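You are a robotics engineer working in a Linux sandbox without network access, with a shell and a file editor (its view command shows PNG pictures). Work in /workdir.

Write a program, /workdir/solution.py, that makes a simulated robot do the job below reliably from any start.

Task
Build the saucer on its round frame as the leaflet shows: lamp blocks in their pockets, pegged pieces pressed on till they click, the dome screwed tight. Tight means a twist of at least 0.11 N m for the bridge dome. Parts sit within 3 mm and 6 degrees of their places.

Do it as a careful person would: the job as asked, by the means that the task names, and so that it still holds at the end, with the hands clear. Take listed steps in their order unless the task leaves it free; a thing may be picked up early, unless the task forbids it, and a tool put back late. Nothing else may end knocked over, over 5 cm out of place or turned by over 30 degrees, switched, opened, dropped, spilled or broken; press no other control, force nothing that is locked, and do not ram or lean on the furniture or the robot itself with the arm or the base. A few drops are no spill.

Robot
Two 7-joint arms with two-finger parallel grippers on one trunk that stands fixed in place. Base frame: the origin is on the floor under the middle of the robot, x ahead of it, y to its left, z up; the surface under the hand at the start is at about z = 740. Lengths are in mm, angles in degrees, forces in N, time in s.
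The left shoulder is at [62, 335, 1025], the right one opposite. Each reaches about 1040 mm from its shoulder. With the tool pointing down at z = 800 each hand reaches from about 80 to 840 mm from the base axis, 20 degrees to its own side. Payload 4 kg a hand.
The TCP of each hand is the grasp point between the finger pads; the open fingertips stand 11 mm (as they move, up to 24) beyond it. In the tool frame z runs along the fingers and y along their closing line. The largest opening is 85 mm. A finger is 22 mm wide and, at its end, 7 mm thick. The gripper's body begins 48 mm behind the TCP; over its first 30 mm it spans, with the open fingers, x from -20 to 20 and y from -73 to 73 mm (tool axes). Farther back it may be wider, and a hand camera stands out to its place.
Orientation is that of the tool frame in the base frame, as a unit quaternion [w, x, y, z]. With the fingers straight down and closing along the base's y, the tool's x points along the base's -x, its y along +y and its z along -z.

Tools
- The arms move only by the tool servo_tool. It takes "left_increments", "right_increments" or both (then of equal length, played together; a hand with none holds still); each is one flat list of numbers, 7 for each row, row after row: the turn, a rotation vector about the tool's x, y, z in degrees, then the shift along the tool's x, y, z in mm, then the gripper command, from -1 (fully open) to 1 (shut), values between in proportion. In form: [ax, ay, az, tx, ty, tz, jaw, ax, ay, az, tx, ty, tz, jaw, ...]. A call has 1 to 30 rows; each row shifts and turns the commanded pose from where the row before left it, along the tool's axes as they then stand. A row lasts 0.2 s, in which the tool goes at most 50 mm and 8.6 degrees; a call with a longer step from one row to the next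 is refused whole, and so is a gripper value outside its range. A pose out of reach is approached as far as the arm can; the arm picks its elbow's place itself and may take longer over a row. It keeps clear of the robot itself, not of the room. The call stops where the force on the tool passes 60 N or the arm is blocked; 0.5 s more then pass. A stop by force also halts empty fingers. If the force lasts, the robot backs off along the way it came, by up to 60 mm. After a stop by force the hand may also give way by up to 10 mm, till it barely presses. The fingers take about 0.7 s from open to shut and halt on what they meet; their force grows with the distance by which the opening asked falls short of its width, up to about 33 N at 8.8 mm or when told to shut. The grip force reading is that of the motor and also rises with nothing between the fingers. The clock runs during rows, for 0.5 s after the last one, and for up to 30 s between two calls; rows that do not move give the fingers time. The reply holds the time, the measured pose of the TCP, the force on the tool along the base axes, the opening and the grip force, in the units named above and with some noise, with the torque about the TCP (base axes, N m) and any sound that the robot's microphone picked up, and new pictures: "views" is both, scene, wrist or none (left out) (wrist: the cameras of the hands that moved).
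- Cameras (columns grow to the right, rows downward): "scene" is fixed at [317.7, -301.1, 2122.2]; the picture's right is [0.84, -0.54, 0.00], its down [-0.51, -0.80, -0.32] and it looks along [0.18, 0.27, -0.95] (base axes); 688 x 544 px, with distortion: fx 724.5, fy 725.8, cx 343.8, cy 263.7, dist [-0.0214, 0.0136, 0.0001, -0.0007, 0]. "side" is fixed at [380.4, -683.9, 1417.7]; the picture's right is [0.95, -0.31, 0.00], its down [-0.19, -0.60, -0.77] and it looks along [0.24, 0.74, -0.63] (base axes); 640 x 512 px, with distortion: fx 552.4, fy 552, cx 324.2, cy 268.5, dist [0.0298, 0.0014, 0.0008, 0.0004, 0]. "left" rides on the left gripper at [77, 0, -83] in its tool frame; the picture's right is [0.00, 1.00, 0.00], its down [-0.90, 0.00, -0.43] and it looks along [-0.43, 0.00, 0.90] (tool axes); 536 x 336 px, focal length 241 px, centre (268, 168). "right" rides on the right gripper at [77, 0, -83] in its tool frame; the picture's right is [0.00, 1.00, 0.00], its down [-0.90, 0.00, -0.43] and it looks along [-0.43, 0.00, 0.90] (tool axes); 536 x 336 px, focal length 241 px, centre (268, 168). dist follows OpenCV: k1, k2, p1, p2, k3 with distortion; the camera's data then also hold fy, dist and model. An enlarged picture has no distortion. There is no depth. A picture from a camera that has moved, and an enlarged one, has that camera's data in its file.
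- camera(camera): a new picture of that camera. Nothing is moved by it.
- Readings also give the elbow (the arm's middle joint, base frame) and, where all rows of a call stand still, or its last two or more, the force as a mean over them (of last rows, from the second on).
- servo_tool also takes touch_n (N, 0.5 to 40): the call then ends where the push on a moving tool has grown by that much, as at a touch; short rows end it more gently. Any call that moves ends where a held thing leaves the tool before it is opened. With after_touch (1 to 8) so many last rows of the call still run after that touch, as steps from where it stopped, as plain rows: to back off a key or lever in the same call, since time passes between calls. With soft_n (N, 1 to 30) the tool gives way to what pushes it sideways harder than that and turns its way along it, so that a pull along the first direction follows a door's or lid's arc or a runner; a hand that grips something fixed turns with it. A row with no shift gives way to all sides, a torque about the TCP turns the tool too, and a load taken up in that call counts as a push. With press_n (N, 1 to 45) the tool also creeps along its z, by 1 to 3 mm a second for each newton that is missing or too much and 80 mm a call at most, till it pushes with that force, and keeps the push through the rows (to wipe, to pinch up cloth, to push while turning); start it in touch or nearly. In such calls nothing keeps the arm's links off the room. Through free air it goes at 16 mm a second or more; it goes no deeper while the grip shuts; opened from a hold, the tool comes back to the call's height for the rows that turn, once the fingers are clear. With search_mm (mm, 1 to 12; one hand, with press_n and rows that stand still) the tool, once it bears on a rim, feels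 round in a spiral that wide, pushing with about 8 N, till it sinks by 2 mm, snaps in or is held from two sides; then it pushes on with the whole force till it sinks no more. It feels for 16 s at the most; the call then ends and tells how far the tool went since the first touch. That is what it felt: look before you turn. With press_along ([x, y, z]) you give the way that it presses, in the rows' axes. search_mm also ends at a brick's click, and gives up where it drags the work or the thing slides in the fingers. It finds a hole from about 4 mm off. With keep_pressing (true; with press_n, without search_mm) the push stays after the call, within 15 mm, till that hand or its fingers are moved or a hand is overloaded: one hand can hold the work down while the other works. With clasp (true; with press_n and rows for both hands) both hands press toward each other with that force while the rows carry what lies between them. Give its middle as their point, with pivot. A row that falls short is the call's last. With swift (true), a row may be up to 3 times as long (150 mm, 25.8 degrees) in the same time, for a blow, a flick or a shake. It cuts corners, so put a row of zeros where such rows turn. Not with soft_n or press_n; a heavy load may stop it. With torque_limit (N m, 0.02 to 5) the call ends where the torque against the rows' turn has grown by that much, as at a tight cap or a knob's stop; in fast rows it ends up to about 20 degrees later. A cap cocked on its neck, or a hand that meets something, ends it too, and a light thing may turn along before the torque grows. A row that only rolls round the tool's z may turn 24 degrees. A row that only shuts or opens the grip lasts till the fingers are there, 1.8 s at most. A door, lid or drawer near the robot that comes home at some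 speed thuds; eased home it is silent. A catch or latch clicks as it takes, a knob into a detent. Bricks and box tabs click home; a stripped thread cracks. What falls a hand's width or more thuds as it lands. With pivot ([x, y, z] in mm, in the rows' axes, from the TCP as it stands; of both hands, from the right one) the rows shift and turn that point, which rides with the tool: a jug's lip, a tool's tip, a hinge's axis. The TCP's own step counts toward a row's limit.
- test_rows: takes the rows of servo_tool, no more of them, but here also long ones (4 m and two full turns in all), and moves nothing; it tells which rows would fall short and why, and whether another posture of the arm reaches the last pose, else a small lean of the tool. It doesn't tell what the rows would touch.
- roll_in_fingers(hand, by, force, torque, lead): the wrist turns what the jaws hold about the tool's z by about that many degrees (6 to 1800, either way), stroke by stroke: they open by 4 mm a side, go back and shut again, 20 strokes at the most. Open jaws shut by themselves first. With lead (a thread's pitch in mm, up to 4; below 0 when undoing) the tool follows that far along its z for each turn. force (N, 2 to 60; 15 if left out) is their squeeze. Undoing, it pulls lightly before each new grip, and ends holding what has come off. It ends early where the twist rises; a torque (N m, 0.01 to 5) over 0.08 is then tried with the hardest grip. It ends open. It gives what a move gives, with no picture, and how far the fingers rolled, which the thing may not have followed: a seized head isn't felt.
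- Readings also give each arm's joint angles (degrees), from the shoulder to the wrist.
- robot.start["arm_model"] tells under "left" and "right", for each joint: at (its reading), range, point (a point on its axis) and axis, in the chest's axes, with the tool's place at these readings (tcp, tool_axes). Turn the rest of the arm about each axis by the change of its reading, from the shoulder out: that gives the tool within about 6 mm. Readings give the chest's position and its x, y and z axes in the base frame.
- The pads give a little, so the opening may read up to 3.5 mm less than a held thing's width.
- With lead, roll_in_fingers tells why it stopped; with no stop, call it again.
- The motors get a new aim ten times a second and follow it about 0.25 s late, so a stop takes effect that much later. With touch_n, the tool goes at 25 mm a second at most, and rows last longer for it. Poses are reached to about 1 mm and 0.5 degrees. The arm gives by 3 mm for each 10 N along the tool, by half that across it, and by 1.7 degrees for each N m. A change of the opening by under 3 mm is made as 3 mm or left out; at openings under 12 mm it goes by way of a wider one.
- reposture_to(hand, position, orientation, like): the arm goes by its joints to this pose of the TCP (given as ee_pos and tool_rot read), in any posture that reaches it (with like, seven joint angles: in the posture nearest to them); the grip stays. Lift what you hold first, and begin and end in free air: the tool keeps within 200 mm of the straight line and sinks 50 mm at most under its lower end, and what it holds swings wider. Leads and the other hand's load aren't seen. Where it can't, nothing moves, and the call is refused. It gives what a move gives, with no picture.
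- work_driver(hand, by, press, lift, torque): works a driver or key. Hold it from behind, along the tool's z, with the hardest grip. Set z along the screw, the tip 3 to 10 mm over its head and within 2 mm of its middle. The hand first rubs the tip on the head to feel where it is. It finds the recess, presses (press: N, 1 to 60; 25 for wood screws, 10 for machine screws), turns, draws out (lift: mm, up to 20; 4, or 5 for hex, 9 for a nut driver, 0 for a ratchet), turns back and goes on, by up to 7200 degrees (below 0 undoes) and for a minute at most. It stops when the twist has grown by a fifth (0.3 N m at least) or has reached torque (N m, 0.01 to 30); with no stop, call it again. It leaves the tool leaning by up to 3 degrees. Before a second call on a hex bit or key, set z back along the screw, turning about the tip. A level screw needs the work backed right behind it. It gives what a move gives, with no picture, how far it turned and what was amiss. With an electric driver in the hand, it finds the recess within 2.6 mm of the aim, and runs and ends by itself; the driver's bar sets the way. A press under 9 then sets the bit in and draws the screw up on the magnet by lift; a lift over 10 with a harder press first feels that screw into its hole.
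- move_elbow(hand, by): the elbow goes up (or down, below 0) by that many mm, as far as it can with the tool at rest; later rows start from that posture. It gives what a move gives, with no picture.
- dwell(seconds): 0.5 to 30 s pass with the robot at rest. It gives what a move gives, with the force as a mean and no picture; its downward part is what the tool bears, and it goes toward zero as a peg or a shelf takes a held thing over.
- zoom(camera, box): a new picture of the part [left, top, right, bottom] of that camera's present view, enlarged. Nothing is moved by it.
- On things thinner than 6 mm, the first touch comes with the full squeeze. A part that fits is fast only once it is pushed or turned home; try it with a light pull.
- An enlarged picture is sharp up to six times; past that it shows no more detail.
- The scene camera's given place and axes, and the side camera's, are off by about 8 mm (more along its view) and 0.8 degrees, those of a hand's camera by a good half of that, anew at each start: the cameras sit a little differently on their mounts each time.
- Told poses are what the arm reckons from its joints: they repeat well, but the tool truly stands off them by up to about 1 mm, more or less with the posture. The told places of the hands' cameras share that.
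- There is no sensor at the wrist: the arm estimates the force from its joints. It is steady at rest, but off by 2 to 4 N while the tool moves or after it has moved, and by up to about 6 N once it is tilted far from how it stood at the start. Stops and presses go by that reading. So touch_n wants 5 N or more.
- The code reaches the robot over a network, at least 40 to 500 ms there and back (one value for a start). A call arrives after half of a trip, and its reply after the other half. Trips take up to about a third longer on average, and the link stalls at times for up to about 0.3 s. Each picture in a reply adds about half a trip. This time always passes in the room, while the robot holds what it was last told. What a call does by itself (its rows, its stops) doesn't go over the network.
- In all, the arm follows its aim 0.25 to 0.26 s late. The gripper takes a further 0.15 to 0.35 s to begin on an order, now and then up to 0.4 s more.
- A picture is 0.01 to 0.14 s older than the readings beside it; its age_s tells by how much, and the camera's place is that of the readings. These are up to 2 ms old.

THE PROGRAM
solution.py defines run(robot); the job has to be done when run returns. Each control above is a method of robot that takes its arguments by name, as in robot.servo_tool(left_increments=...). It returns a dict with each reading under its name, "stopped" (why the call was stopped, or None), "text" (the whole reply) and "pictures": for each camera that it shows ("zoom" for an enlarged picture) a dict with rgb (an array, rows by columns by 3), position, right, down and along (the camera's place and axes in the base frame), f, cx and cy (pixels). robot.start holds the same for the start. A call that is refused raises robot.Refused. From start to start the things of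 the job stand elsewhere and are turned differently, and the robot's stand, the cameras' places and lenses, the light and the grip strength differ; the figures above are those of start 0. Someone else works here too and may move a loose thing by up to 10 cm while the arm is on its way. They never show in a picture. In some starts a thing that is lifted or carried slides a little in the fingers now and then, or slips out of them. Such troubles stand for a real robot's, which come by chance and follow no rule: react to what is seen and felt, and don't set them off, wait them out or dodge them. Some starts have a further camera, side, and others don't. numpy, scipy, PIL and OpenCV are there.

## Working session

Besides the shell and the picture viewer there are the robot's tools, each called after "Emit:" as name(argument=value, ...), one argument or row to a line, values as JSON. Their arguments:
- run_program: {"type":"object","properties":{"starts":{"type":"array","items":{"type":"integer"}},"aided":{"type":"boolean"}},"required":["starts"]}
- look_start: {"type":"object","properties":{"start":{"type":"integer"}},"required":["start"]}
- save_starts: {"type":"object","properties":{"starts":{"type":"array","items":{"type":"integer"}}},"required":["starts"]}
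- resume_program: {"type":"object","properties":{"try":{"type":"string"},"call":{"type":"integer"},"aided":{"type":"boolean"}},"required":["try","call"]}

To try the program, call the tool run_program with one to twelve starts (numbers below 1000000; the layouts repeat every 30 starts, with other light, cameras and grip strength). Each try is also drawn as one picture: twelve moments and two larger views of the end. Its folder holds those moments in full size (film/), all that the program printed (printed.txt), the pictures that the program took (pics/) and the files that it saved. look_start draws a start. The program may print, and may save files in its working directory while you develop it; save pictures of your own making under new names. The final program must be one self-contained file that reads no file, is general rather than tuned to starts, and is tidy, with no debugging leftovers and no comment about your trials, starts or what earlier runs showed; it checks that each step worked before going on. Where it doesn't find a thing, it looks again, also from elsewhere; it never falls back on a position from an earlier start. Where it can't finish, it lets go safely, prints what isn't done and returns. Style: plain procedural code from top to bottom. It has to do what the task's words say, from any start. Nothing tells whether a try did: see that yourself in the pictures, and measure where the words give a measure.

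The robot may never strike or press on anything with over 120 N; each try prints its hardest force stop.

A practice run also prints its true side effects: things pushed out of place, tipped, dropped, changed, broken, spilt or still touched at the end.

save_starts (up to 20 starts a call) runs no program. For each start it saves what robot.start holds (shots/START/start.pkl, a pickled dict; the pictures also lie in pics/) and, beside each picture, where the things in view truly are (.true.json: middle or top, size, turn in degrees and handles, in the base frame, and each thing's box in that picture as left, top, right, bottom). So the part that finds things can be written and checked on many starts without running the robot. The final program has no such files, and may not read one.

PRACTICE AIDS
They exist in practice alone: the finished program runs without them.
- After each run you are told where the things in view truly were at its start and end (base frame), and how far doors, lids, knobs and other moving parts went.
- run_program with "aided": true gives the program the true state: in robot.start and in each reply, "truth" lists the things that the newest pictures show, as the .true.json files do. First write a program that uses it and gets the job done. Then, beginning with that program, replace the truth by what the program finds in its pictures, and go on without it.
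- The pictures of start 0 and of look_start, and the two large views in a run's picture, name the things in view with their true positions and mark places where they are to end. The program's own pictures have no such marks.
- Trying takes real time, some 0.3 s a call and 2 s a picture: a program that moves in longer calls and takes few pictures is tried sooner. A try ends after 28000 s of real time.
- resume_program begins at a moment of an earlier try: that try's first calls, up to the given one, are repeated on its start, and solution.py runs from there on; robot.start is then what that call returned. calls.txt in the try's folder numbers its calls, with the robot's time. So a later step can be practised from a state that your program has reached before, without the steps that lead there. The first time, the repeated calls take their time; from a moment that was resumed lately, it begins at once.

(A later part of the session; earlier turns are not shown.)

```bash
cd /workdir && cat src/70_survey.py
```

```text
# ---------------------------------------------------------------- the table

def mosaic(views, z, hidden=()):
    """The tints of the whole table on a level grid, each from the picture that looks steepest on it.

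    What no picture shows is left blank, and so are hidden things, each given by its points.
    """
    grid = level_grid((200, -720), (1000, 720), 2.0, z)
    values, nearest = np.full(grid.shape, np.nan, np.float32), np.full(grid.shape[:2], np.inf)
    for view in views:
        seen, _, shown = level_view(view, grid, 2.0)
        for points in hidden:
            seen[covered(view, grid, points)] = np.nan
        off = np.where(shown, np.linalg.norm(grid - camera_pose(view)[:3, 3], axis=2), np.inf)
        values[off < nearest] = seen[off < nearest]
        nearest = np.minimum(off, nearest)
    return grid, values


def large_patches(mask, cells):
    labels = ndimage.label(mask)[0]
    return mask & (np.bincount(labels.ravel()) > cells)[labels]


def find_mat(views):
    grid, values = mosaic(views, S["table"] + MAT)
    green = large_patches(ndimage.binary_opening(likeness(values, "mat") > 0.4, iterations=2), 1500)
    if not green.any():
        raise Failed("the mat was not found")
    centre, size, angle = cv2.minAreaRect(grid[green][:, :2].astype(np.float32))
    if abs(wrap(angle, 180)) > 45:
        size, angle = size[::-1], angle + 90
    S["mat"] = {"pose": shift(*centre, S["table"] + MAT) @ yaw(wrap(angle, 180)), "half": np.array(size) / 2 + 1.5}
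    S["solids"].pop("mat", None)


def see_mat(views, thing):
    """Measures the mat's edge next to a thing."""
    if "mat" not in S["solids"]:
        S["solids"]["mat"] = build([block([(*S["mat"]["half"], -MAT), (*S["mat"]["half"], 0)], "mat")])
    pose, met, _ = fit(S["solids"]["mat"], S["mat"]["pose"], views, (4, 2, 1), (2, 2, 0.3, 0.01, 0.01, 0.02),
                       [(solid_of(thing), thing["pose"])])
    note("mat", met, pose[:3, 3] - S["mat"]["pose"][:3, 3])  # dev
    if met > 0.5:
        S["mat"]["pose"] = pose


def on_mat(points, margin=0.0):
    return (np.abs(apply(inv(S["mat"]["pose"]), points)[..., :2]) < S["mat"]["half"] + margin).all(-1)


def on_frame(points, margin=0.0):
    return np.linalg.norm(points[..., :2] - S["frame"][:2, 3], axis=-1) < 118 + margin


def solid_of(thing):
    return S["solids"][thing["name"]]


def middle(thing):
    return apply(thing["pose"], solid_of(thing)["centre"])


def loose_points(ignored=None):
    return [apply(thing["pose"], solid_of(thing)["points"]) for thing in S["loose"] if thing is not ignored]


def obstacles(ignored=None):
    """Points on all that is known to stand on the table, except for one loose thing."""
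    points = loose_points(ignored) + [S["leaflet"]]
    if "frame" in S:
        points += [apply(S["frame"], S["solids"]["frame"]["points"][::2]),
                   apply(S["mat"]["pose"], block([(*S["mat"]["half"], 0)], "mat")["rings"][0])]
    return np.concatenate(points)


def find_leaflet(views):
    """Finds the foot of the leaflet behind the mat.  Keeps points on its face, which leans back."""
    grid, values = mosaic(views, S["table"])
    beyond = apply(inv(S["mat"]["pose"]), grid)[..., 0] > S["mat"]["half"][0] + 20
    paper = ndimage.binary_closing(beyond & (likeness(values, "cream") > 0.3), iterations=2)
    paper = large_patches(ndimage.binary_opening(paper), 900)
    columns = np.nonzero(paper.any(0))[0]
    if len(columns) < 40:
        return
    foot = grid[paper.argmax(0)[columns], columns]
    lines = [(foot[i], unit(foot[i + len(foot) // 4] - foot[i])) for i in range(0, 3 * len(foot) // 4, 4)]
    near = max((np.abs(np.cross(foot - at, along)[:, 2]) < 4 for at, along in lines), key=np.sum)
    near = max((near & (foot[:, 1] >= y) & (foot[:, 1] < y + 430) for y in foot[near, 1]), key=np.sum)
    middle = foot[near].mean(0)
    along = np.linalg.svd(foot[near] - middle)[2][0]
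    along *= np.sign(along[1])
    back = turn(25 * along)[:3, :3] @ UP
    seen = (foot[near] - middle) @ along
    a, b = np.meshgrid(np.arange(seen.max() - 430, seen.min() + 430, 8), np.arange(0, 300, 8))
    S["leaflet"] = middle + a.reshape(-1, 1) * along + b.reshape(-1, 1) * back


def parking(hand):
    return placed(yaw(180) @ DOWN, [340, 400 if hand == "left" else -400, S["table"] + 250])


def park(hand):
    travel(hand, parking(hand), S["table"] + 150, opening=85)
    S["busy"].discard(hand)


def other_hand(hand):
    return HANDS[hand == "left"]


def use(hand):
    """Takes the other hand out of the way."""
    if other_hand(hand) in S["busy"]:
        park(other_hand(hand))
    S["busy"].add(hand)


def overview(hand, low):
    """Pictures of a hand's half of the table from high above, or from lower down and other places."""
    side, views = 1 if hand == "left" else -1, []
    stations = [(680, side * 230, 400, 25.5), (440, side * 230, 400, 25.5), (400, side * 230, 400, 0)]
    if low:
        x, y = S["mat"]["pose"][:2, 3] if "mat" in S else (520, 0)
        stations = [(x + ahead, y + side * out, 290, 25.5) for out in (70, 330) for ahead in (-190, -30, 130)]
    use(hand)
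    for x, y, height, lean in stations:
        camera = placed(yaw(180) @ turn([0, lean, 0]) @ DOWN @ MOUNT, [x, y, S["table"] + height])
        travel(hand, camera @ inv(MOUNT), rest=3, opening=85)
        views += [picture(hand, box) for box in ([0, 10, 290, 192], [246, 10, 536, 192])]
    park(hand)
    return views


def calibrate(hand):
    """Finds how a hand's camera sits on its mount, from pictures of the frame taken from several sides."""
    solid, rows, misses = S["solids"]["frame"], [], []
    shoulder = S["arms"][hand]["shoulder"]
    aim = S["frame"][:3, 3] + 35 * unit((shoulder - S["frame"][:3, 3]) * [1, 1, 0])
    for facing, lean, roll, far in ((180, 25.5, 0, 250), (180, -5, 0, 215), (100, 0, 0, 215), (100, 30, 0, 235),
                                    (180, 10, 22, 225), (180, 10, -22, 225), (260, 30, 0, 235), (260, 0, 0, 215)):
        travel(hand, leaned_into_reach(hand, about(aim, [roll, 0, 0]) @ looking(aim, far, facing, lean), aim), rest=3)
        view = picture_of(hand, [aim], 85)
        pose, met, information = best_fit(solid, around(S["frame"], 9), [view], (7, 5, 3, 2, 1, 0.5), (10, 10, 10, 1, 1, 2))
        keep("calib", view, pose, met)  # dev
        if met < 0.55:
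            continue
        camera = camera_pose(view)
        lever = np.radians(np.cross(camera[:3, :3].T, apply(pose, solid["centre"]) - camera[:3, 3]).T)
        J = np.block([[camera[:3, :3], lever, -np.eye(3), np.zeros((3, 3))],
                      [np.zeros((3, 3)), camera[:3, :3], np.zeros((3, 3)), -np.eye(3)]])
        noise = np.linalg.inv(information) + np.diag([0.2, 0.2, 0.2, 0.05, 0.05, 0.05]) ** 2
        weigh = np.linalg.cholesky(np.linalg.inv(noise)).T
        rows.append(weigh @ J)
        misses.append(weigh @ np.r_[apply(S["frame"], solid["centre"]) - apply(pose, solid["centre"]),
                                    rotvec(S["frame"] @ inv(pose))])
    if len(rows) < 4:
        raise Failed("the frame could not be measured")
    prior = np.diag(1 / np.array([5, 5, 5, 0.5, 0.5, 0.5, 20, 20, 3, 0.1, 0.1, 5]))
    step = np.linalg.lstsq(np.concatenate(rows + [prior]), np.concatenate(misses + [np.zeros(12)]), rcond=None)[0]
    note(hand, len(rows), step, (np.concatenate(rows) @ step - np.concatenate(misses)).std())  # dev
    S["mount"][hand] = S["mount"][hand] @ shift(step[:3]) @ turn(step[3:6])
    S["frame"] = nudged(solid, S["frame"], step[6:])
    park(hand)


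def vacant(ignored=None):
    """A test for points of the work area where no known thing lies."""
    things = cKDTree(np.concatenate(loose_points(ignored) + [np.zeros((1, 3))])[:, :2])
    pockets = [apply(S["frame"] @ seat, S["pieces"]["lamp"][0]["rings"][0]) for name, seat in S["done"] if name == "lamp"]
    fixed = cKDTree(np.concatenate(pockets + [S["leaflet"], np.zeros((1, 3))])[:, :2])

    def test(points):
        behind_front = apply(inv(S["mat"]["pose"]), points)[:, 0] > -S["mat"]["half"][0] - APRON
        return (on_mat(points, WALL - 10) & behind_front & (things.query(points[:, :2], distance_upper_bound=5)[0] > 4)
                & (fixed.query(points[:, :2], distance_upper_bound=10)[0] > 9))

    return test


def forget(thing):
    S["loose"] = [other for other in S["loose"] if other is not thing]


def viewpoints(hand, centre, far, facing):
    """Two tool poses from which a point shows from above and from one side, or none if the hand has no room."""
    poses = []
    for lean in (25.5, -3):
        for roll in (0, 15, -15, 30, -30):
            options = [about(centre, [roll, 0, 0]) @ looking(centre, far, facing + turned, lean)
                       for turned in (0, 60, -60, 100, -100, 180)]
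            options = [leaned_into_reach(hand, T, centre) for T in options]
            options = [T for T in options if clearance(T, 85, S["leaflet"]) > 19 and comfortable(hand, T)]
            if options:
                break
        else:
            return []
        sights = [(T @ MOUNT)[:3, 2] for T in poses + options]
        poses.append(max(options, key=lambda T: min(angle_between(sights[0], (T @ MOUNT)[:3, 2]), 22 * len(poses))))
    return poses


def close_views(thing):
    """Two close pictures of a thing, by the nearer hand if it has room."""
    centre, size = middle(thing), solid_of(thing)["size"]
    lying = thing["name"] in ("lamp", "beacon") and 45 < tilt(thing["pose"]) < 135
    facing = 180 + lying * wrap(heading(thing["pose"][:3, 2]), 180)
    spans = {hand: np.linalg.norm(centre - S["arms"][hand]["shoulder"]) - 90 * (hand in S["busy"]) for hand in HANDS}
    views = []
    for hand in sorted(HANDS, key=spans.get):
        for T in viewpoints(hand, centre, 175 + size / 2, facing):
            use(hand)
            travel(hand, T, S["table"] + 110, rest=3, opening=85)
            views.append(picture_of(hand, [centre], size + 22))
        if views:
            break
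    return views


def inspect(thing):
    """Looks at a loose thing closely and brings its pose up to date.  Tells whether it is there."""
    name, solid, centre = thing["name"], solid_of(thing), middle(thing)
    views = close_views(thing)
    hand = views and views[0]["hand"]  # dev
    free = vacant(thing)
    found = search(name, views, lambda points: free(points) & (np.hypot(*(points - centre)[:, :2].T) < 28), 8, 8)
    score, pose = max(found + [refined(name, thing["pose"], views)], key=lambda entry: entry[0])
    keep("inspect", name, views, [(score, pose)] + found)  # dev
    note("inspect", name, hand, score, [round(float(f[0]), 2) for f in found], apply(pose, solid["centre"]), tilt(pose))  # dev
    if score < 0.62:
        return False
    pose = levelled(solid, fit(solid, pose, views, (1, 0.5), (1, 1, 1, 3, 3, 3))[0])
    if name in ROUND:
        pose = pose @ yaw(heading(-pose[2, :3]) if tilt(pose) > 3 else -heading(pose[:3, 0]))
    thing["pose"] = pose
    if on_mat(centre, solid["size"] + 12) and not on_mat(centre, -solid["size"]):
        see_mat(views, thing)
    return True


def missing(name):
    wanted = [step for step, _ in steps()[len(S["done"]):]].count(name)
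    return wanted - sum(thing["name"] == name for thing in S["loose"])


def find_kind(name, views, fallen, doubted):
    """Adds the things of one name to the loose ones, from the table or from the frame.

    What the pictures leave in doubt is looked at closely.  The places where that showed nothing are added to a list.
    """
    free = vacant()
    found = search(name, views, lambda points: free(points) & (on_frame(points) == fallen), 6 + 4 * missing(name), 4)
    keep("found", name, found)  # dev
    most = len(doubted) + 2
    for score, pose in found:
        thing = {"name": name, "pose": pose, "troubles": 0}
        place = middle(thing)
        if not missing(name) or score < 0.4 or len(doubted) == most:
            break
        if vacant()(place[None])[0] and all(np.linalg.norm(place - other) > 20 for other in doubted):
            if (score > 0.7 and name != "lamp" and not fallen) or inspect(thing):
                S["loose"].append(thing)
                note("found", name, score, middle(thing), tilt(thing["pose"]))  # dev
            else:
                doubted.append(place)


def odd_places(views):
    """The middles of the patches that are neither mat nor table nor a known thing, the largest first."""
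    known = loose_points() + [S["leaflet"], apply(S["frame"], S["solids"]["frame"]["points"])]
    grid, values = mosaic(views, S["table"] + MAT, known)
    odd = (likeness(values, "mat") < 0.05) & (likeness(values, "wood") < 0.05) & on_mat(grid, WALL - 25)
    odd &= apply(inv(S["mat"]["pose"]), grid)[..., 0] > -S["mat"]["half"][0] - 30
    labels, count = ndimage.label(ndimage.binary_closing(ndimage.binary_opening(odd, np.ones((3, 3))), iterations=5))
    patches = sorted((grid[labels == label + 1] for label in range(count)), key=len, reverse=True)
    return [patch.mean(0) for patch in patches]


def find_parts(views):
    """Makes the list of loose things anew: by their shapes, then at odd patches, and last on the frame."""
    S["loose"], doubted = [], {name: [] for name in KIT}
    for name in 2 * KIT:
        if missing(name):
            find_kind(name, views, False, doubted[name])
    for place, name in itertools.product(odd_places(views)[:4], KIT):
        thing = {"name": name, "pose": shift(place - S["solids"][name]["centre"]), "troubles": 0}
        if missing(name) and vacant()(place[None])[0] and inspect(thing):
            S["loose"].append(thing)
            note("found at odd place", name, middle(thing), tilt(thing["pose"]))  # dev
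    for name in KIT:
        if missing(name):
            find_kind(name, views, True, doubted[name])


def find_frame(views):
    found = search("frame", views, lambda points: on_mat(points, -20), 3, 3)
    if not found or found[0][0] < 0.35:
        raise Failed("the frame was not found")
    note("frame", found[0][0], found[0][1][:3, 3], heading(found[0][1][:3, 0]))  # dev
    S["frame"] = shift(*found[0][1][:2, 3], S["table"] + MAT) @ yaw(heading(found[0][1][:3, 0]))


def look_over(low=False):
    """Finds the frame and all loose things again."""
    views = overview("left", low) + overview("right", low)
    keep("survey", [dict(v) for v in views])  # dev
    find_frame(views)
    find_parts(views)


def survey(low):
    """The first look at the table, in which the cameras' mounts are measured too."""
    views = overview("left", low) + overview("right", low)
    keep("survey", [dict(v) for v in views])  # dev
    S["cast"] = {hand: colour_cast([view for view in views if view["hand"] == hand]) for hand in HANDS}
    find_mat(views)
    find_frame(views)
    for hand in HANDS:
        calibrate(hand)
    S["table"] = S["frame"][2, 3] - MAT
    for view in views:
        view.pop("plans", None)
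    find_mat(views)
    find_leaflet(views)
    find_parts(views)
```

```bash
cd /workdir && cat src/75_plan.py src/80_handle.py
```

```text
# ---------------------------------------------------------------- planning a grip

def kind(name):
    return name.split()[-1]


def grips_about(axes, width, leans, offsets, depths, cost):
    """Grips in a thing's own frame that close along the y of the given axes.

    The fingers come down their z, tipped by each lean and set off sideways by each offset, and end by
    each depth beyond their origin.  The cost is a function of these three.
    """
    return [{"pose": axes @ turn([0, lean, 0]) @ shift(offset, 0, -depth) @ yaw(flip) @ DOWN @ shift(0, 0, -fingertip(width)),
             "width": width, "cost": cost(lean, offset, depth)}
            for lean in leans for offset in offsets for depth in depths for flip in (0, 180)]


def seating_grips(name):
    """The grips with which a thing can be put in its place."""
    round_about = range(0, 180, 15)
    places = {  # the lowest place for the fingertips, the closing line, the width, the cost
        "lamp": [((x, 0, 6), 90, 9, abs(x)) for x in (0, -6, 6)],
        "board": [((0, 0, 12), 90, 16, 0)],
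        "panel": [(polar(94.1, a, 2), a, 45.8, abs(a) / 2) for a in (0, -7, 7, -14, 14)],
        "hull": [(polar(48.4, a, 16.5), a, 45.2, abs(a) / 3) for a in (0, -12, 12, -24, 24)],
        "wedge": [((86, 0, 26), 90, 26, 0)],
        "tower": [((0, 0, 29.3), a, 54, 0) for a in round_about],
        "dome": [((0, 0, 2.5), a, 32, 0) for a in round_about],
        "beacon": [((0, 0, 3), a, 13.6, 0) for a in round_about]}[kind(name)]
    most = {"dome": 0, "tower": 10, "lamp": 30, "wedge": 25}.get(name, 20)
    grips = []
    for point, closing, width, cost in places:
        for lean in range(-most, most + 1, 5):
            raised = (3 if name in ROUND else 9) * abs(np.sin(np.radians(lean)))
            grips += grips_about(shift(point + raised * UP) @ yaw(closing - 90), width, [lean], [0], [0],
                                 lambda *_: cost + abs(lean))
    return grips


@functools.cache
def holding_grips(name):
    """Further grips, which do for turning a thing over or bringing it nearer."""
    flat, ends, shallow = turn([90, 0, 0]), yaw(90), (3, 1.5, 0, -1.5)
    places = {  # the middle of what is gripped with its closing line as y, the width, the depths, half the faces there
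        "lamp": [(shift(0, 0, 6) @ axes, width, shallow, face)
                 for axes, width, face in ((np.eye(4), 9, (12, 6)), (ends, 24, (4.5, 6)), (flat, 12.4, (12, 4.5)))],
        "beacon": [(shift(0, 0, 6.2) @ yaw(a), 13.6, shallow, (2.5, 6)) for a in range(0, 180, 30)]
        + [(shift(0, 0, 6.2) @ flat, 12.5, shallow, (5, 5))],
        "dome": [(shift(0, 0, 4.6) @ yaw(a), 32, shallow, (3.5, 4.6)) for a in range(0, 180, 30)],
        "tower": [(shift(0, 0, 18) @ yaw(a), 54, (4, -4), None) for a in range(0, 180, 30)],
        "board": [(shift(0, 0, 9) @ yaw(a), 46, (5, 2), None) for a in range(0, 180, 30)],
        "panel": [(yaw(a) @ shift(94.1, 0, 5) @ ends, 45.8, (2, 0, -2), None) for a in (0, -10, 10, -18, 18)],
        "hull": [(yaw(a) @ shift(48.4, 0, 13) @ ends, 45.2, (4, -2), None) for a in (0, -20, 20, -40, 40)],
        "wedge": [(shift(50, 0, 14), 25, (6, 2, -2), None), (shift(52, 0, 13.8) @ flat, 27.5, (6, 3, 0), None)]}
    grips = []
    for axes, width, depths, face in places[kind(name)]:
        most = int(max(face) + 9) // 3 * 3 if face else 0
        some = grips_about(axes, width, range(0, 360, 10), range(-most, most + 1, 3), depths, lambda lean, offset, depth:
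                           12 + abs(wrap(lean, 90)) / 2 + abs(offset) + 3 * (depths[0] - depth))
        grips += [grip for grip in some if not face or pad_area(grip, axes, face) > 18]
    return grips


def pad_area(grip, axes, face):
    """How many square millimetres of a face lie under a finger's pad."""
    x, z = np.meshgrid(*(np.arange(0.5 - half, half) for half in face))
    points = apply(inv(grip["pose"]) @ axes, np.stack([x, 0 * x, z], -1))
    return ((np.abs(points[..., 0]) < 11) & (points[..., 2] < fingertip(grip["width"]))).sum()


def clearance(T, opening, points):
    """The least distance of the hand from some points, up to 20."""
    local = apply(inv(T), points)
    local = local[(np.abs(local[:, :2]) < [125, 100]).all(1) & (local[:, 2] < 45)]
    least = 20.0
    for low, high in gripper_boxes(opening):
        outside = np.maximum(np.maximum(low - local, local - high), 0)
        least = min(least, np.sqrt((outside ** 2).sum(1).min(initial=400)))
    return least


def headroom(T, opening):
    """The height of the hand over the mat or the table, with some to spare for all but the fingertips."""
    boxes = gripper_boxes(opening)
    corners = np.stack([boxes[:, corner, [0, 1, 2]] for corner in np.ndindex(2, 2, 2)], 1).reshape(-1, 3)
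    corners = corners @ np.swapaxes(T[..., :3, :3], -1, -2) + T[..., None, :3, 3]
    return (corners[..., 2] - support(corners) - 5 * (np.arange(corners.shape[-2]) >= 16)).min(-1)


def reaches(hand, T):
    return within_reach(hand, T, 6) & within_reach(hand, shift(0, 0, 50) @ T) & (T[..., 2, 2] < -0.4)


def comfortable(hand, T):
    """Whether the arm can hold the tool at T with its joints clear of their ends, off the wall and the parked hand."""
    q = posture(hand, T)
    if q is None or joint_room(hand, q) < 6:
        return False
    points = np.concatenate([forward(hand, q)[1][3:], apply(T, [[0, 0, -50], [60, 0, -130]])])
    parked = apply(parking(other_hand(hand)), [[0, 0, -back] for back in range(0, 400, 50)])
    return (apply(inv(S["mat"]["pose"]), points)[:, 1].max() < S["mat"]["half"][1] + WALL - 80
            and np.linalg.norm(points[:, None] - parked, axis=2).min() > 180)


def effort(hand, T):
    """A cost for a tool pose.  It is low near the shoulder, upright and with the camera turned away from the robot."""
    far = np.linalg.norm(T[..., :3, 3] - S["arms"][hand]["shoulder"], axis=-1)
    return far / 100 + (T[..., 0, 0] < 0) + np.degrees(np.arccos(np.clip(-T[..., 2, 2], -1, 1))) / 5


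def opening_for(thing, grip, points):
    """The opening with which the fingers can come down around a thing, or None."""
    T, width = thing["pose"] @ grip["pose"], grip["width"]
    for spare in (16, 9, 6):
        opening = min(width + spare, 85)
        if min(headroom(T, opening), headroom(T, width)) > 1.2:
            if clearance(grip["pose"], opening, solid_of(thing)["points"]) > 1.5:
                if min(clearance(T, opening, points), clearance(T, width, points)) > spare / 6:
                    return opening
    return None


def pick_options(thing, grips, goals=None):
    """The grips and hands that reach a thing and one of its goals, the cheapest first."""
    picks, widths = thing["pose"] @ np.array([grip["pose"] for grip in grips]), np.array([grip["width"] for grip in grips])
    clear, options = picks[:, 2, 2] < -0.4, []
    for width in np.unique(widths):
        clear[clear & (widths == width)] = headroom(picks[clear & (widths == width)], width + 6) > 0.8
    for hand in HANDS:
        for number in np.nonzero(clear & reaches(hand, picks))[0]:
            grip, puts = grips[number], [0] if goals is None else put_costs(hand, grips[number], goals)
            options.append((grip["cost"] + effort(hand, picks[number]) + np.min(puts), {**grip, "hand": hand}))
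    return [way for cost, way in sorted(options, key=lambda option: option[0]) if cost < np.inf]


def can_pick(thing, way, points):
    T = thing["pose"] @ way["pose"]
    if any(mm < 2.5 and degrees < 8 for mm, degrees in (distance(T, failed) for failed in S["failed grips"])):
        return False
    way["opening"] = opening_for(thing, way, points)
    return way["opening"] is not None and comfortable(way["hand"], T)


def put_costs(hand, grip, goals):
    poses, costs = goals
    puts = poses @ grip["pose"]
    able = reaches(hand, puts)
    able[able] = headroom(puts[able], grip["width"]) > 1.2
    return np.where(able, costs + effort(hand, puts), np.inf)


def can_put(way, goals, points, margin):
    """Gives a way the cheapest of the goals at which the hand has room to open.  Tells whether there is one."""
    costs = put_costs(way["hand"], way, goals)
    for number in np.argsort(costs)[:min(np.isfinite(costs).sum(), 16)]:
        put = goals[0][number] @ way["pose"]
        if clearance(put, way["width"] + 6, points) > margin and comfortable(way["hand"], put):
            way["goal"] = goals[0][number]
            return True
    return False


def best_way(thing, grips, goals, margin):
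    """The cheapest way to take a thing to one of some goals, or None."""
    points = obstacles(thing)
    for way in pick_options(thing, grips, goals):
        if can_pick(thing, way, points) and can_put(way, goals, points, margin):
            return way
    return None


def seat_goals(name, seat):
    """The poses that count as a thing's place, with their costs."""
    spins = range(0, 360, 30) if name in ROUND else (0, 180) if name == "lamp" else (0,)
    return np.array([S["frame"] @ seat @ yaw(spin) for spin in spins]), np.zeros(len(spins))


def free_spots(thing):
    """A few roomy places on the mat that both hands reach well, each with a cost."""
    size, half = solid_of(thing)["size"], S["mat"]["half"]
    grid = apply(S["mat"]["pose"], level_grid(size + 12 - half, half - size - 12, 10, 0.0).reshape(-1, 3))
    taken = np.concatenate(loose_points(thing) + [apply(S["frame"], S["solids"]["frame"]["points"])])
    room = cKDTree(taken[:, :2]).query(grid[:, :2])[0] - size
    far = np.max([np.hypot(*(grid - S["arms"][hand]["shoulder"])[:, :2].T) for hand in HANDS], 0)
    costs = np.maximum(35 - room, 0) + np.maximum(far - 620, 0) / 5 + np.linalg.norm(grid - middle(thing), axis=1) / 50
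    costs += 10 * ~on_mat(grid, -size - 30) + np.where(room < 8, np.inf, 0)
    spots = []
    while len(spots) < 4 and np.isfinite(costs).any():
        spots.append((grid[np.argmin(costs)], costs.min()))
        costs[np.linalg.norm(grid - spots[-1][0], axis=1) < 50] = np.inf
    return spots


def rests(name):
    """The ways to set a thing down, with their costs: first upright, then those that are a step towards it.

    A small thing may be let go at a lean from which it settles by itself.
    """
    if name not in ("lamp", "beacon"):
        leans = (10, -10, 20, -20) if name in ("dome", "board") else (8, -8)
        return [[(np.eye(4), 0)], [(turn(axis * lean), abs(lean)) for axis in np.eye(3)[:2] for lean in leans]]
    axes = np.eye(3)[:2] if name == "lamp" else np.eye(3)[1:2]
    upright = [(turn(axis * lean), abs(lean) / 2) for axis in axes for lean in (0, -10, 10, -20, 20, -25, 25)]
    sideways = [(turn(axes[0] * side * (90 + lean)), lean / 2) for side in (1, -1) for lean in (0, 10, 20, 30)]
    return [upright, sideways, [(turn([180, 0, 0]), 0)]]


def spot_goals(thing, lies):
    """Poses at which a thing may be set down on the mat, with their costs."""
    solid, poses, costs = solid_of(thing), [], []
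    for spot, spot_cost in free_spots(thing):
        for lie, cost in lies:
            pose = lie @ shift(-solid["centre"])
            pose = shift(0, 0, -apply(pose, solid["points"])[:, 2].min()) @ pose
            poses += [shift(spot) @ yaw(spin) @ pose for spin in range(0, 360, 30)]
            costs += [spot_cost + cost] * 12
    return np.reshape(poses, (-1, 4, 4)), np.array(costs)


def meeting_pose(thing, give, take):
    """A pose in the air at which one hand can pass a thing to the other, or None."""
    side = 1 if take["hand"] == "left" else -1
    place = apply(take["goal"], solid_of(thing)["centre"]) * [1, 1, 0] + (S["table"] + 170) * UP
    options = []
    for lean, swing, spin in itertools.product((20, 35, 50, 65, 80), (0, 25, 50), range(0, 360, 20)):
        pose = yaw(side * swing) @ turn([-side * lean, 0, 0]) @ yaw(spin) @ DOWN @ inv(take["pose"])
        pose = placed(pose @ shift(solid_of(thing)["centre"]), place) @ shift(-solid_of(thing)["centre"])
        giver = pose @ give["pose"]
        if giver[2, 2] < 0.05 and side * giver[1, 2] > 0.3 and giver[0, 2] > -0.1:
            options.append((effort(give["hand"], giver) + effort(take["hand"], pose @ take["pose"]), pose))
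    points = obstacles(thing)
    for _, pose in sorted(options, key=lambda option: option[0])[:30]:
        poses = [(way["hand"], pose @ way["pose"] @ shift(0, 0, back)) for way in (give, take) for back in (0, -70)]
        if all(headroom(T, 85) > 20 and clearance(T, 85, points) > 19 and comfortable(hand, T) for hand, T in poses):
            return pose
    return None


def passing_ways(thing):
    """Two ways: one hand lifts a thing that lies the wrong way up, the other takes it over and sets it upright."""
    points, goals = obstacles(thing), spot_goals(thing, rests(thing["name"])[0])
    gives = (way for way in pick_options(thing, holding_grips(thing["name"])) if can_pick(thing, way, points))
    for give in itertools.islice(gives, 25):
        giver = apply(give["pose"], np.concatenate([hand_points(give["width"]), hand_points(give["width"] + 12)]))
        for grip in sorted(seating_grips(thing["name"]), key=lambda grip: grip["cost"])[:12]:
            take = {**grip, "hand": other_hand(give["hand"]), "opening": grip["width"] + 14}
            if clearance(take["pose"], take["opening"], giver) > 5 and can_put(take, goals, points, 3):
                give["goal"] = meeting_pose(thing, give, take)
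                if give["goal"] is not None:
                    return [give, take]
    return None


def detour(thing):
    """The ways that bring a thing which can't go straight to its place into a better lie."""
    name = thing["name"]
    for lies in rests(name):
        way = best_way(thing, seating_grips(name) + holding_grips(name), spot_goals(thing, lies), 3)
        if way:
            return [way]
    ways = passing_ways(thing)
    if not ways:
        raise Failed("no way to grip it was found")
    return ways


# ---------------------------------------------------------------- taking and carrying

def from_picture(view, goal):
    """The pose to aim at so that the tool gets to a goal worked out from the latest picture."""
    return S["aim"][view["hand"]] @ inv(view["tool"]) @ goal


def squeeze(hand, opening):
    S["opening"][hand] = opening
    send(hand, still(3))


def back_off(hand, opening, far=45):
    squeeze(hand, opening)
    move(hand, [S["aim"][hand] @ shift(0, 0, -far)], step=15, rest=2)


def grasp(thing, way):
    """Closes the fingers on a thing, after a last look from just before it."""
    hand, solid = way["hand"], solid_of(thing)
    travel(hand, thing["pose"] @ way["pose"] @ shift(0, 0, -45), S["table"] + 100, rest=3, opening=way["opening"])
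    view = picture_of(hand, apply(thing["pose"], solid["points"]), 10)
    aloft = thing is S["held"]
    pose, met, _ = fit(solid, thing["pose"], [view], (5, 3, 2, 1, 0.5) if aloft else (3, 2, 1, 0.5),
                       (3, 3, 3, 2, 2, 2) if aloft else (2, 2, 0.7, 0.5, 0.5, 3))
    keep("pregrasp", thing["name"], view, pose)  # dev
    note("pregrasp", hand, way["cost"], way["opening"], 180 - tilt(tool(hand)), met, apply(pose, solid["centre"]) - middle(thing))  # dev
    if met < 0.5:
        raise Failed("it is no longer where it was")
    thing["pose"] = pose
    goal = from_picture(view, pose @ way["pose"])
    move(hand, [goal @ shift(0, 0, -32)])
    move(hand, [goal], step=10, rest=2, touch_n=7)
    note("down", S["reply"]["stopped"], tool(hand)[:3, 3] - goal[:3, 3], force(hand))  # dev
    blocked = S["reply"]["stopped"] and distance(tool(hand), goal)[0] > 2
    if not blocked:
        squeeze(hand, 0)
    note("gap", gap(hand), way["width"], force(hand))  # dev
    if blocked or abs(gap(hand) - way["width"]) > 3.5:
        back_off(hand, way["opening"])
        S["failed grips"].append(pose @ way["pose"])
        raise Failed("the fingers met something" if blocked else "the fingers missed it")
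    forget(thing)
    thing.update(hand=hand, held=inv(way["pose"]), width=gap(hand))
    S["held"] = thing


def check_grip(thing):
    if gap(thing["hand"]) < thing["width"] - 4:
        S["held"] = None
        S["loose"].append(thing)
        raise Failed("it slipped out of the fingers")


def slid(name, pose, axis):
    """A pose, and others to which a thing may have slid from there: an arc along itself, the rest along an axis."""
    slides = (0, -4, 4, -8, 8)
    if kind(name) in ("panel", "hull"):
        return [pose @ yaw(np.degrees(mm / np.hypot(*S["solids"][name]["centre"][:2]))) for mm in slides]
    spun = [pose @ yaw(angle) for angle in (-7, 7, -14, 14)] if name == "board" else []
    return [shift(mm * axis) @ pose for mm in slides] + spun


def fit_held(name, held, view):
    """Fits a thing that may have slid along the pads, sunk between them or turned about the closing line."""
    T, solid = view["tool"], S["solids"][name]
    pitches = (-8, 8, -16, 16, -24, 24) if solid["size"] < 20 else (-8, 8)
    starts = [T @ shift(0, 0, down) @ about([0, 0, 18], [0, pitch, 0]) @ pose
              for pose in slid(name, held, np.eye(3)[0])
              for down, pitch in [(0, 0), (4, 0)] + [(1.5, pitch) for pitch in pitches]]
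    return best_fit(solid, starts, [view], (2.5, 1.5, 1, 0.5), (2, 1, 2, 2, 4, 2), axes=T)[:2]


def see_held(thing, points=(), margin=8):
    """Measures how a thing sits in the fingers.  Gives the picture, which also takes in some other points."""
    hand, solid = thing["hand"], solid_of(thing)
    check_grip(thing)
    points = np.concatenate([apply(tool(hand) @ thing["held"], solid["points"]), np.reshape(points, (-1, 3))])
    view = picture_of(hand, points, margin)
    pose, met = fit_held(thing["name"], thing["held"], view)
    T = view["tool"]  # dev
    keep("lifted", thing["name"], view, inv(T) @ pose)  # dev
    note("held", gap(hand), met, apply(inv(T) @ pose, solid["centre"]) - apply(thing["held"], solid["centre"]), rotvec(inv(T) @ pose @ inv(thing["held"])))  # dev
    if met < (0.3 if solid["size"] < 15 else 0.5):
        raise Failed("it can't be made out in the fingers")
    thing["held"] = inv(view["tool"]) @ pose
    return view


def take(thing, way):
    thing["back"] = thing["pose"]
    use(way["hand"])
    grasp(thing, way)


def frame_follows(thing, rise):
    """Whether the frame has come up with a thing that has been raised."""
    hand, solid = thing["hand"], S["solids"]["frame"]
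    pose = tool(hand) @ thing["held"]
    view = picture_of(hand, apply(pose, solid_of(thing)["points"]), 40)
    starts = [shift(0, 0, share * rise) @ S["frame"] for share in (0, 0.4, 0.8)]
    frame = best_fit(solid, starts, [view], (4, 3, 2, 1), (3, 3, 6, 3, 3, 1), [(solid_of(thing), pose)])[0]
    note("follows", apply(frame @ inv(S["frame"]), middle(thing)) - middle(thing))  # dev
    return apply(frame @ inv(S["frame"]), middle(thing))[2] - middle(thing)[2] > 0.3 * rise


def lift(thing):
    """Raises a gripped thing, and tells whether it came.  One that is fast on the frame is taken down again."""
    hand, low = thing["hand"], S["aim"][thing["hand"]]
    if on_frame(middle(thing)):
        move(hand, [shift(0, 0, 12) @ low], step=3, rest=3)
        if frame_follows(thing, 12):
            move(hand, [low], step=3, rest=2)
            return False
    move(hand, [shift(0, 0, 30) @ low], step=15, rest=2)
    see_held(thing)
    return True


def carry(thing, goal):
    """Takes a held thing to a pose, passing over what lies between."""
    hand, load = thing["hand"], apply(thing["held"], solid_of(thing)["points"][::3])
    T = goal @ inv(thing["held"])
    hang = max(-apply(placed(A, 0), load)[:, 2].min() for A in (S["aim"][hand], T))
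    travel(hand, T, S["table"] + MAT + 30 + hang, load, step=30, rest=3)
    check_grip(thing)


def unload(hand):
    """Takes back the push that the arm has stored up."""
    for _ in range(4):
        if force(hand)[2] < 5:
            break
        send(hand, [np.r_[0, 0, 0, tool(hand)[2, :3] * max(0.15 * force(hand)[2], 0.8)]] * 2 + still(1))
    S["aim"][hand] = tool(hand)


def release(thing):
    """Opens the fingers a little and draws them back.  The thing counts as loose where it then lies."""
    hand = thing["hand"]
    thing["pose"] = tool(hand) @ thing["held"]
    S["held"] = None
    S["loose"].append(thing)
    back_off(hand, max(gap(hand), thing["width"] + 7))


def lower(thing, goal):
    """Lowers a held thing till it touches, and lets it go."""
    hand = thing["hand"]
    T = goal @ inv(thing["held"])
    T = shift(0, 0, max(1 - headroom(T, gap(hand)), -0.5)) @ T
    move(hand, [S["aim"][hand] @ inv(tool(hand)) @ T], step=3, rest=2, touch_n=6)
    note("lowered", S["reply"]["stopped"], tool(hand)[:3, 3] - T[:3, 3], force(hand), 180 - tilt(T), tilt(goal))  # dev
    release(thing)


def pass_over(thing, give, take):
    """Holds a thing out to the other hand, which takes it."""
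    carry(thing, give["goal"])
    thing["pose"] = see_held(thing)["tool"] @ thing["held"]
    S["busy"].add(take["hand"])
    travel(take["hand"], thing["pose"] @ take["pose"] @ shift(0, 0, -90), S["table"] + 200, opening=take["opening"])
    try:
        grasp(thing, take)
    except Failed:
        back_off(take["hand"], take["opening"])
        park(take["hand"])
        raise
    back_off(give["hand"], give["width"] + 12, far=80)
    park(give["hand"])
    see_held(thing)


def rearrange(thing):
    """Sets a thing down anew, so that it can be gripped for its place."""
    ways = detour(thing)
    note("detour", [(w["hand"], w["width"], round(w["cost"], 1), w["goal"][:3, 3].round().tolist(), round(tilt(w["goal"]))) for w in ways])  # dev
    take(thing, ways[0])
    if not lift(thing):
        release(thing)
        raise Failed("it is stuck")
    if len(ways) > 1:
        pass_over(thing, *ways)
    thing["back"] = ways[-1]["goal"]
    carry(thing, shift(0, 0, 15) @ thing["back"])
    see_held(thing)
    lower(thing, thing["back"])


def let_go():
    """After a trouble: what is still in the hand is set down on a free spot, or else where it came from."""
    thing = S["held"]
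    if thing and attempt(check_grip, thing):
        way = {"hand": thing["hand"], "pose": inv(thing["held"]), "width": thing["width"], "goal": thing["back"]}
        for lies in rests(thing["name"]):
            if can_put(way, spot_goals(thing, lies), obstacles(), 3):
                break
        attempt(carry, thing, shift(0, 0, 15) @ way["goal"])
        if S["held"]:
            attempt(lower, thing, way["goal"])
```

```bash
cd /workdir && cat src/85_build.py dev/hooks.py dev/sum.sh
```

```text
# ---------------------------------------------------------------- putting things in their places

# how high over its place a thing is lined up
RISE = {"lamp": 8, "board": 49, "panel": 10, "hull": 18, "wedge": 32, "tower": 49, "dome": 12, "beacon": 12}
PEGGED = ("board", "panel", "hull", "wedge", "beacon")
TWIST = 0.22  # N m, twice what counts as tight, since the arm only estimates it


def nearest_seat(name, seat, pose):
    """A thing's place, turned to suit its pose as far as its shape leaves that free."""
    spin = heading((inv(S["frame"] @ seat) @ pose)[:3, 0])
    return S["frame"] @ seat @ yaw(spin if name in ROUND else 180 * (abs(spin) > 90 and name == "lamp"))


def off_seat(name, seat, pose):
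    """How far a thing's middle lies beside its place and above it, and by how much it is turned."""
    target, centre = nearest_seat(name, seat, pose), S["solids"][name]["centre"]
    miss = apply(pose, centre) - apply(target, centre)
    return np.hypot(*miss[:2]), miss[2], distance(pose, target)[1]


def see_frame(view, thing, pose):
    """Brings the frame's pose up to date from a picture in which a thing hides a part of it."""
    solid, hiding = S["solids"]["frame"], [(solid_of(thing), pose)]
    frame, met, _ = fit(solid, S["frame"], [view], (3, 2, 1, 0.5), (2, 2, 0.7, 0.1, 0.1, 0.5), hiding)
    if met < 0.7:
        frame, met, _ = best_fit(solid, around(frame, 6), [view], (5, 3, 2, 1, 0.5), (5, 5, 0.7, 0.1, 0.1, 3), hiding)
    keep("align", thing["name"], view, pose, frame)  # dev
    note("frame", met, frame[:3, 3] - S["frame"][:3, 3], heading(frame[:3, 0]))  # dev
    if met < 0.6:
        S["doubt"] = True
        raise Failed("the frame is no longer where it was")
    S["frame"] = shift(frame[:3, 3]) @ yaw(heading(frame[:3, 0]))


def align(thing, seat):
    """Lines a held thing up over its place, seeing both in one picture.  Gives the pose to aim at for the place."""
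    name, hand, solid = thing["name"], thing["hand"], solid_of(thing)
    rise = RISE[kind(name)]
    for _ in range(4):
        view = see_held(thing, apply(S["frame"] @ seat, solid["points"]), 35 if solid["size"] < 30 else 15)
        pose = view["tool"] @ thing["held"]
        see_frame(view, thing, pose)
        T = nearest_seat(name, seat, pose) @ inv(thing["held"])
        if clearance(T, gap(hand), obstacles()) < 0.2 or not within_reach(hand, T):
            raise Failed("it has slid too far in the fingers")
        beside, above, turned = off_seat(name, seat, pose)
        note("align", beside, above, turned)  # dev
        goal = from_picture(view, T)
        if beside < 1 and abs(above - rise) < 2 and turned < 1.5:
            break
        move(hand, [shift(0, 0, rise) @ goal], step=8, rest=3)
    return goal


def press(hand, newtons):
    """Pushes down, feeling round for the hole."""
    send(hand, still(5), press_n=newtons, search_mm=2, press_along=(-tool(hand)[2, :3]).tolist())
    note("press", [l for l in S["reply"]["text"].splitlines() if "went" in l or "heard" in l], force(hand), gap(hand), S["reply"]["time"])  # dev
    unload(hand)


def clicked():
    return any("snap" in sound or "click" in sound for sound in S["heard"])


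def roll(hand, degrees):
    """Turns the dome in the fingers until something stops it.  Tells what did."""
    for _ in range(4):
        reply = call("roll_in_fingers", hand=hand, by=degrees, force=20, torque=TWIST, lead=float(np.sign(degrees)))
        S["aim"][hand], S["opening"][hand] = tool(hand), gap(hand)
        note("roll", [l for l in reply["text"].splitlines() if not l.startswith(("left", "right", "chest"))], tool(hand)[:3, 3], gap(hand))  # dev
        if reply["stopped"]:
            return reply["stopped"]
    return ""


def screw(thing):
    """Screws the dome down.  The fingers end open."""
    S["fast"] = "twist" in roll(thing["hand"], 1800)
    if not S["fast"]:
        release(thing)
        raise Failed("it did not get tight")


def unscrew(thing):
    roll(thing["hand"], -1800)
    squeeze(thing["hand"], 0)
    S["fast"] = False


def insert(thing, seat):
    """Lowers a held thing into its place.  A pegged one is pressed till it clicks, the dome is screwed on."""
    name, hand = thing["name"], thing["hand"]
    for _ in range(3):
        goal = align(thing, seat)
        low = shift(tool(hand)[:3, 3] - S["aim"][hand][:3, 3]) @ goal
        S["heard"].clear()
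        move(hand, [shift(0, 0, -1.5) @ goal], step=2, rest=2, touch_n=6)
        note("touch", S["reply"]["stopped"] is not None, tool(hand)[:3, 3] - low[:3, 3], force(hand), S["heard"], S["reply"]["time"])  # dev
        check_grip(thing)
        above, pegged = tool(hand)[2, 3] - low[2, 3], kind(name) in PEGGED
        if not clicked() if pegged else above > (6.5 if name == "dome" else 2.5):
            press(hand, 28 if pegged else 10)
        note("end", tool(hand)[:3, 3] - low[:3, 3])  # dev
        miss = distance(tool(hand), low)[0]
        if name == "dome" and miss < 7:
            return screw(thing)
        S["fast"] = pegged and clicked()
        if S["fast"] or not pegged and miss < 2.5:
            return
        thing["pose"] = tool(hand) @ thing["held"]
        if not lift(thing):
            return drive_home(thing)
        move(hand, [shift(0, 0, RISE[kind(name)]) @ goal], step=8, rest=3)
    raise Failed("it would not go home")


def drive_home(thing):
    """Finishes a gripped thing that already holds on the frame."""
    if thing["name"] == "dome":
        return screw(thing)
    send(thing["hand"], still(12), press_n=30, press_along=(-tool(thing["hand"])[2, :3]).tolist())
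    unload(thing["hand"])
    S["fast"] = True


def sits(name, seat, pose):
    beside, above, turned = off_seat(name, seat, pose)
    note("sits", beside, above, turned)  # dev
    return beside < 2 and abs(above) < 2.2 and turned < 4


def check_seat(thing, seat):
    """Looks whether a thing that has been let go sits in its place."""
    name, hand, solid = thing["name"], thing["hand"], solid_of(thing)
    squeeze(hand, 85)
    target = nearest_seat(name, seat, thing["pose"])
    view = picture_of(hand, apply(target, solid["points"]), 35 if solid["size"] < 30 else 20)
    starts = slid(name, target, target[:3, 0]) + [thing["pose"], shift(0, 0, 5) @ target]
    pose, met, _ = best_fit(solid, starts, [view], (3, 2, 1, 0.5), (3, 3, 3, 5, 5, 5), [(S["solids"]["frame"], S["frame"])])
    see_frame(view, thing, pose)
    note("placed", met)  # dev
    if met < 0.6 or not sits(name, seat, pose):
        raise Failed("it does not sit right")


def locate(name):
    """The loose thing of a name that is best to begin with, freshly looked at."""
    for again in range(3):
        if again or S["doubt"]:
            look_over(low=again > 1)
            S["doubt"] = False
        things = [thing for thing in S["loose"] if thing["name"] == name]
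        if things:
            thing = min(things, key=lambda thing: 100 * thing["troubles"] + tilt(thing["pose"]) + 200 * ~on_frame(middle(thing)))
            if inspect(thing):
                return thing
    raise Failed("it was not found")


def advance(thing, seat):
    """Brings a thing into its place, or at least into a better lie.  Tells whether it is in place."""
    name = thing["name"]
    if sits(name, seat, thing["pose"]) and (S["fast"] or name in ("lamp", "tower")):
        return True
    way = best_way(thing, seating_grips(name), seat_goals(name, seat), 0.7)
    if not way:
        rearrange(thing)
        return False
    take(thing, way)
    if S["fast"] and name == "dome":
        unscrew(thing)
    if lift(thing):
        S["fast"] = False
        carry(thing, shift(0, 0, RISE[kind(name)] + 12) @ way["goal"])
        insert(thing, seat)
    else:
        drive_home(thing)
    release(thing)
    check_seat(thing, seat)
    return True


def install(name, seat):
    """One step of the leaflet.  Tells whether it was done."""
    S.update({"fast": False, "failed grips": []})
    chances = 16
    while chances > 0:
        thing = None
        chances -= 1
        try:
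            thing = locate(name)
            if advance(thing, seat):
                forget(thing)
                S["done"].append((name, seat))
                S["pieces"]["frame"] += moved(seat, *S["pieces"][name])
                S["solids"]["frame"] = build(S["pieces"]["frame"])
                return True
        except Failed as trouble:
            print(f"{name}: {trouble}")
            let_go()
            if thing:
                thing["troubles"] += 1
                S["doubt"] |= thing["troubles"] % 3 == 0
            else:
                chances -= 4
    return False


def begin(robot):
    S.clear()
    S.update(robot=robot, reply=dict(robot.start), table=740.0, leaflet=np.zeros((0, 3)), loose=[], done=[], heard=[],
             held=None, doubt=False, busy=set(HANDS), opening=dict.fromkeys(HANDS, 85), mount=dict.fromkeys(HANDS, MOUNT))
    S["aim"] = {hand: tool(hand) for hand in HANDS}
    read_arms(robot.start)
    make_solids()


def run(robot):
    begin(robot)
    if attempt(survey, False) or attempt(survey, True):
        for name, seat in steps():
            checkpoint(name)  # dev
            if not install(name, seat):
                break
    for hand in sorted(S["busy"]):
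        attempt(park, hand)
    left = [name for name, _ in steps()[len(S["done"]):]]
    print("Not done: " + ", ".join(left) if left else "The saucer is built.")

import pickle, time, os
DEBUG = []; CALLS = [0]; T0 = time.process_time()
def strip(x):
    if isinstance(x, dict): return {k: strip(v) for k, v in x.items() if k not in ("levels", "plans", "cast") or "rgb" not in x}
    if isinstance(x, (list, tuple)): return type(x)(strip(v) for v in x)
    return x
def state(): return strip({k: v for k, v in S.items() if k not in ("robot", "solids", "pieces", "reply")})
def keep(*a):
    with open('debug.pkl', 'ab') as f: pickle.dump(strip(a) + ({'done': len(S['done']), 'mount': S['mount']},), f)
def note(*a):
    print("   ", *[np.round(x, 2).tolist() if isinstance(x, (np.ndarray, float)) else x for x in a], flush=True, quiet=True)
import builtins
def print(*a, quiet=False, **k):
    if not quiet or 'NOTES' in globals(): builtins.print(*a, **k)
    if 'NOTES' not in globals():
        with open('notes.txt', 'a') as f: builtins.print(*a, file=f)
def log(name, arguments, reply):
    for l in reply["text"].splitlines():
        if l.startswith('heard') and 'snap' not in l: note('!!', name, l)
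    if name in ('reposture_to',): note(name, arguments.get('hand'))
    if 'left_elbow' in reply:
        with open('elbows.txt', 'a') as f: builtins.print(reply['time'], name, reply['left_elbow'], reply['right_elbow'], reply['left_joint angles'], reply['right_joint angles'], file=f)
    if reply['stopped'] and not ('touch_n' in arguments or 'press_n' in arguments): note('!! stopped', name, reply['stopped'])
def checkpoint(name):
    print(len(S['done']), name, 't', S['reply']['time'], 'cpu', round(time.process_time() - T0), flush=True, quiet=True)
    pickle.dump({**state(), 'time': S['reply']['time']}, open('cp%02d.pkl' % len(S['done']), 'wb'))
    pickle.dump(state(), open('state.pkl', 'wb'))
def restore(path):
    S.update(pickle.load(open(path, 'rb'))); make_solids()
    for name, seat in S['done']: S['pieces']['frame'] += moved(seat, *S['pieces'][name])
    S['solids']['frame'] = build(S['pieces']['frame'])
#!/bin/bash
# summary of runs: troubles, detours and the last line
for r in /workdir/runs/$1*; do echo "== $(basename $r) $(grep -E '^[0-9]+ .* t ' $r/notes.txt | tail -1)"; grep -nE '^[a-zA-Z]|!!|detour|Traceback' $r/notes.txt | grep -v 'rose to the torque' | cut -c1-${2:-170} | head -${3:-30}; done
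```

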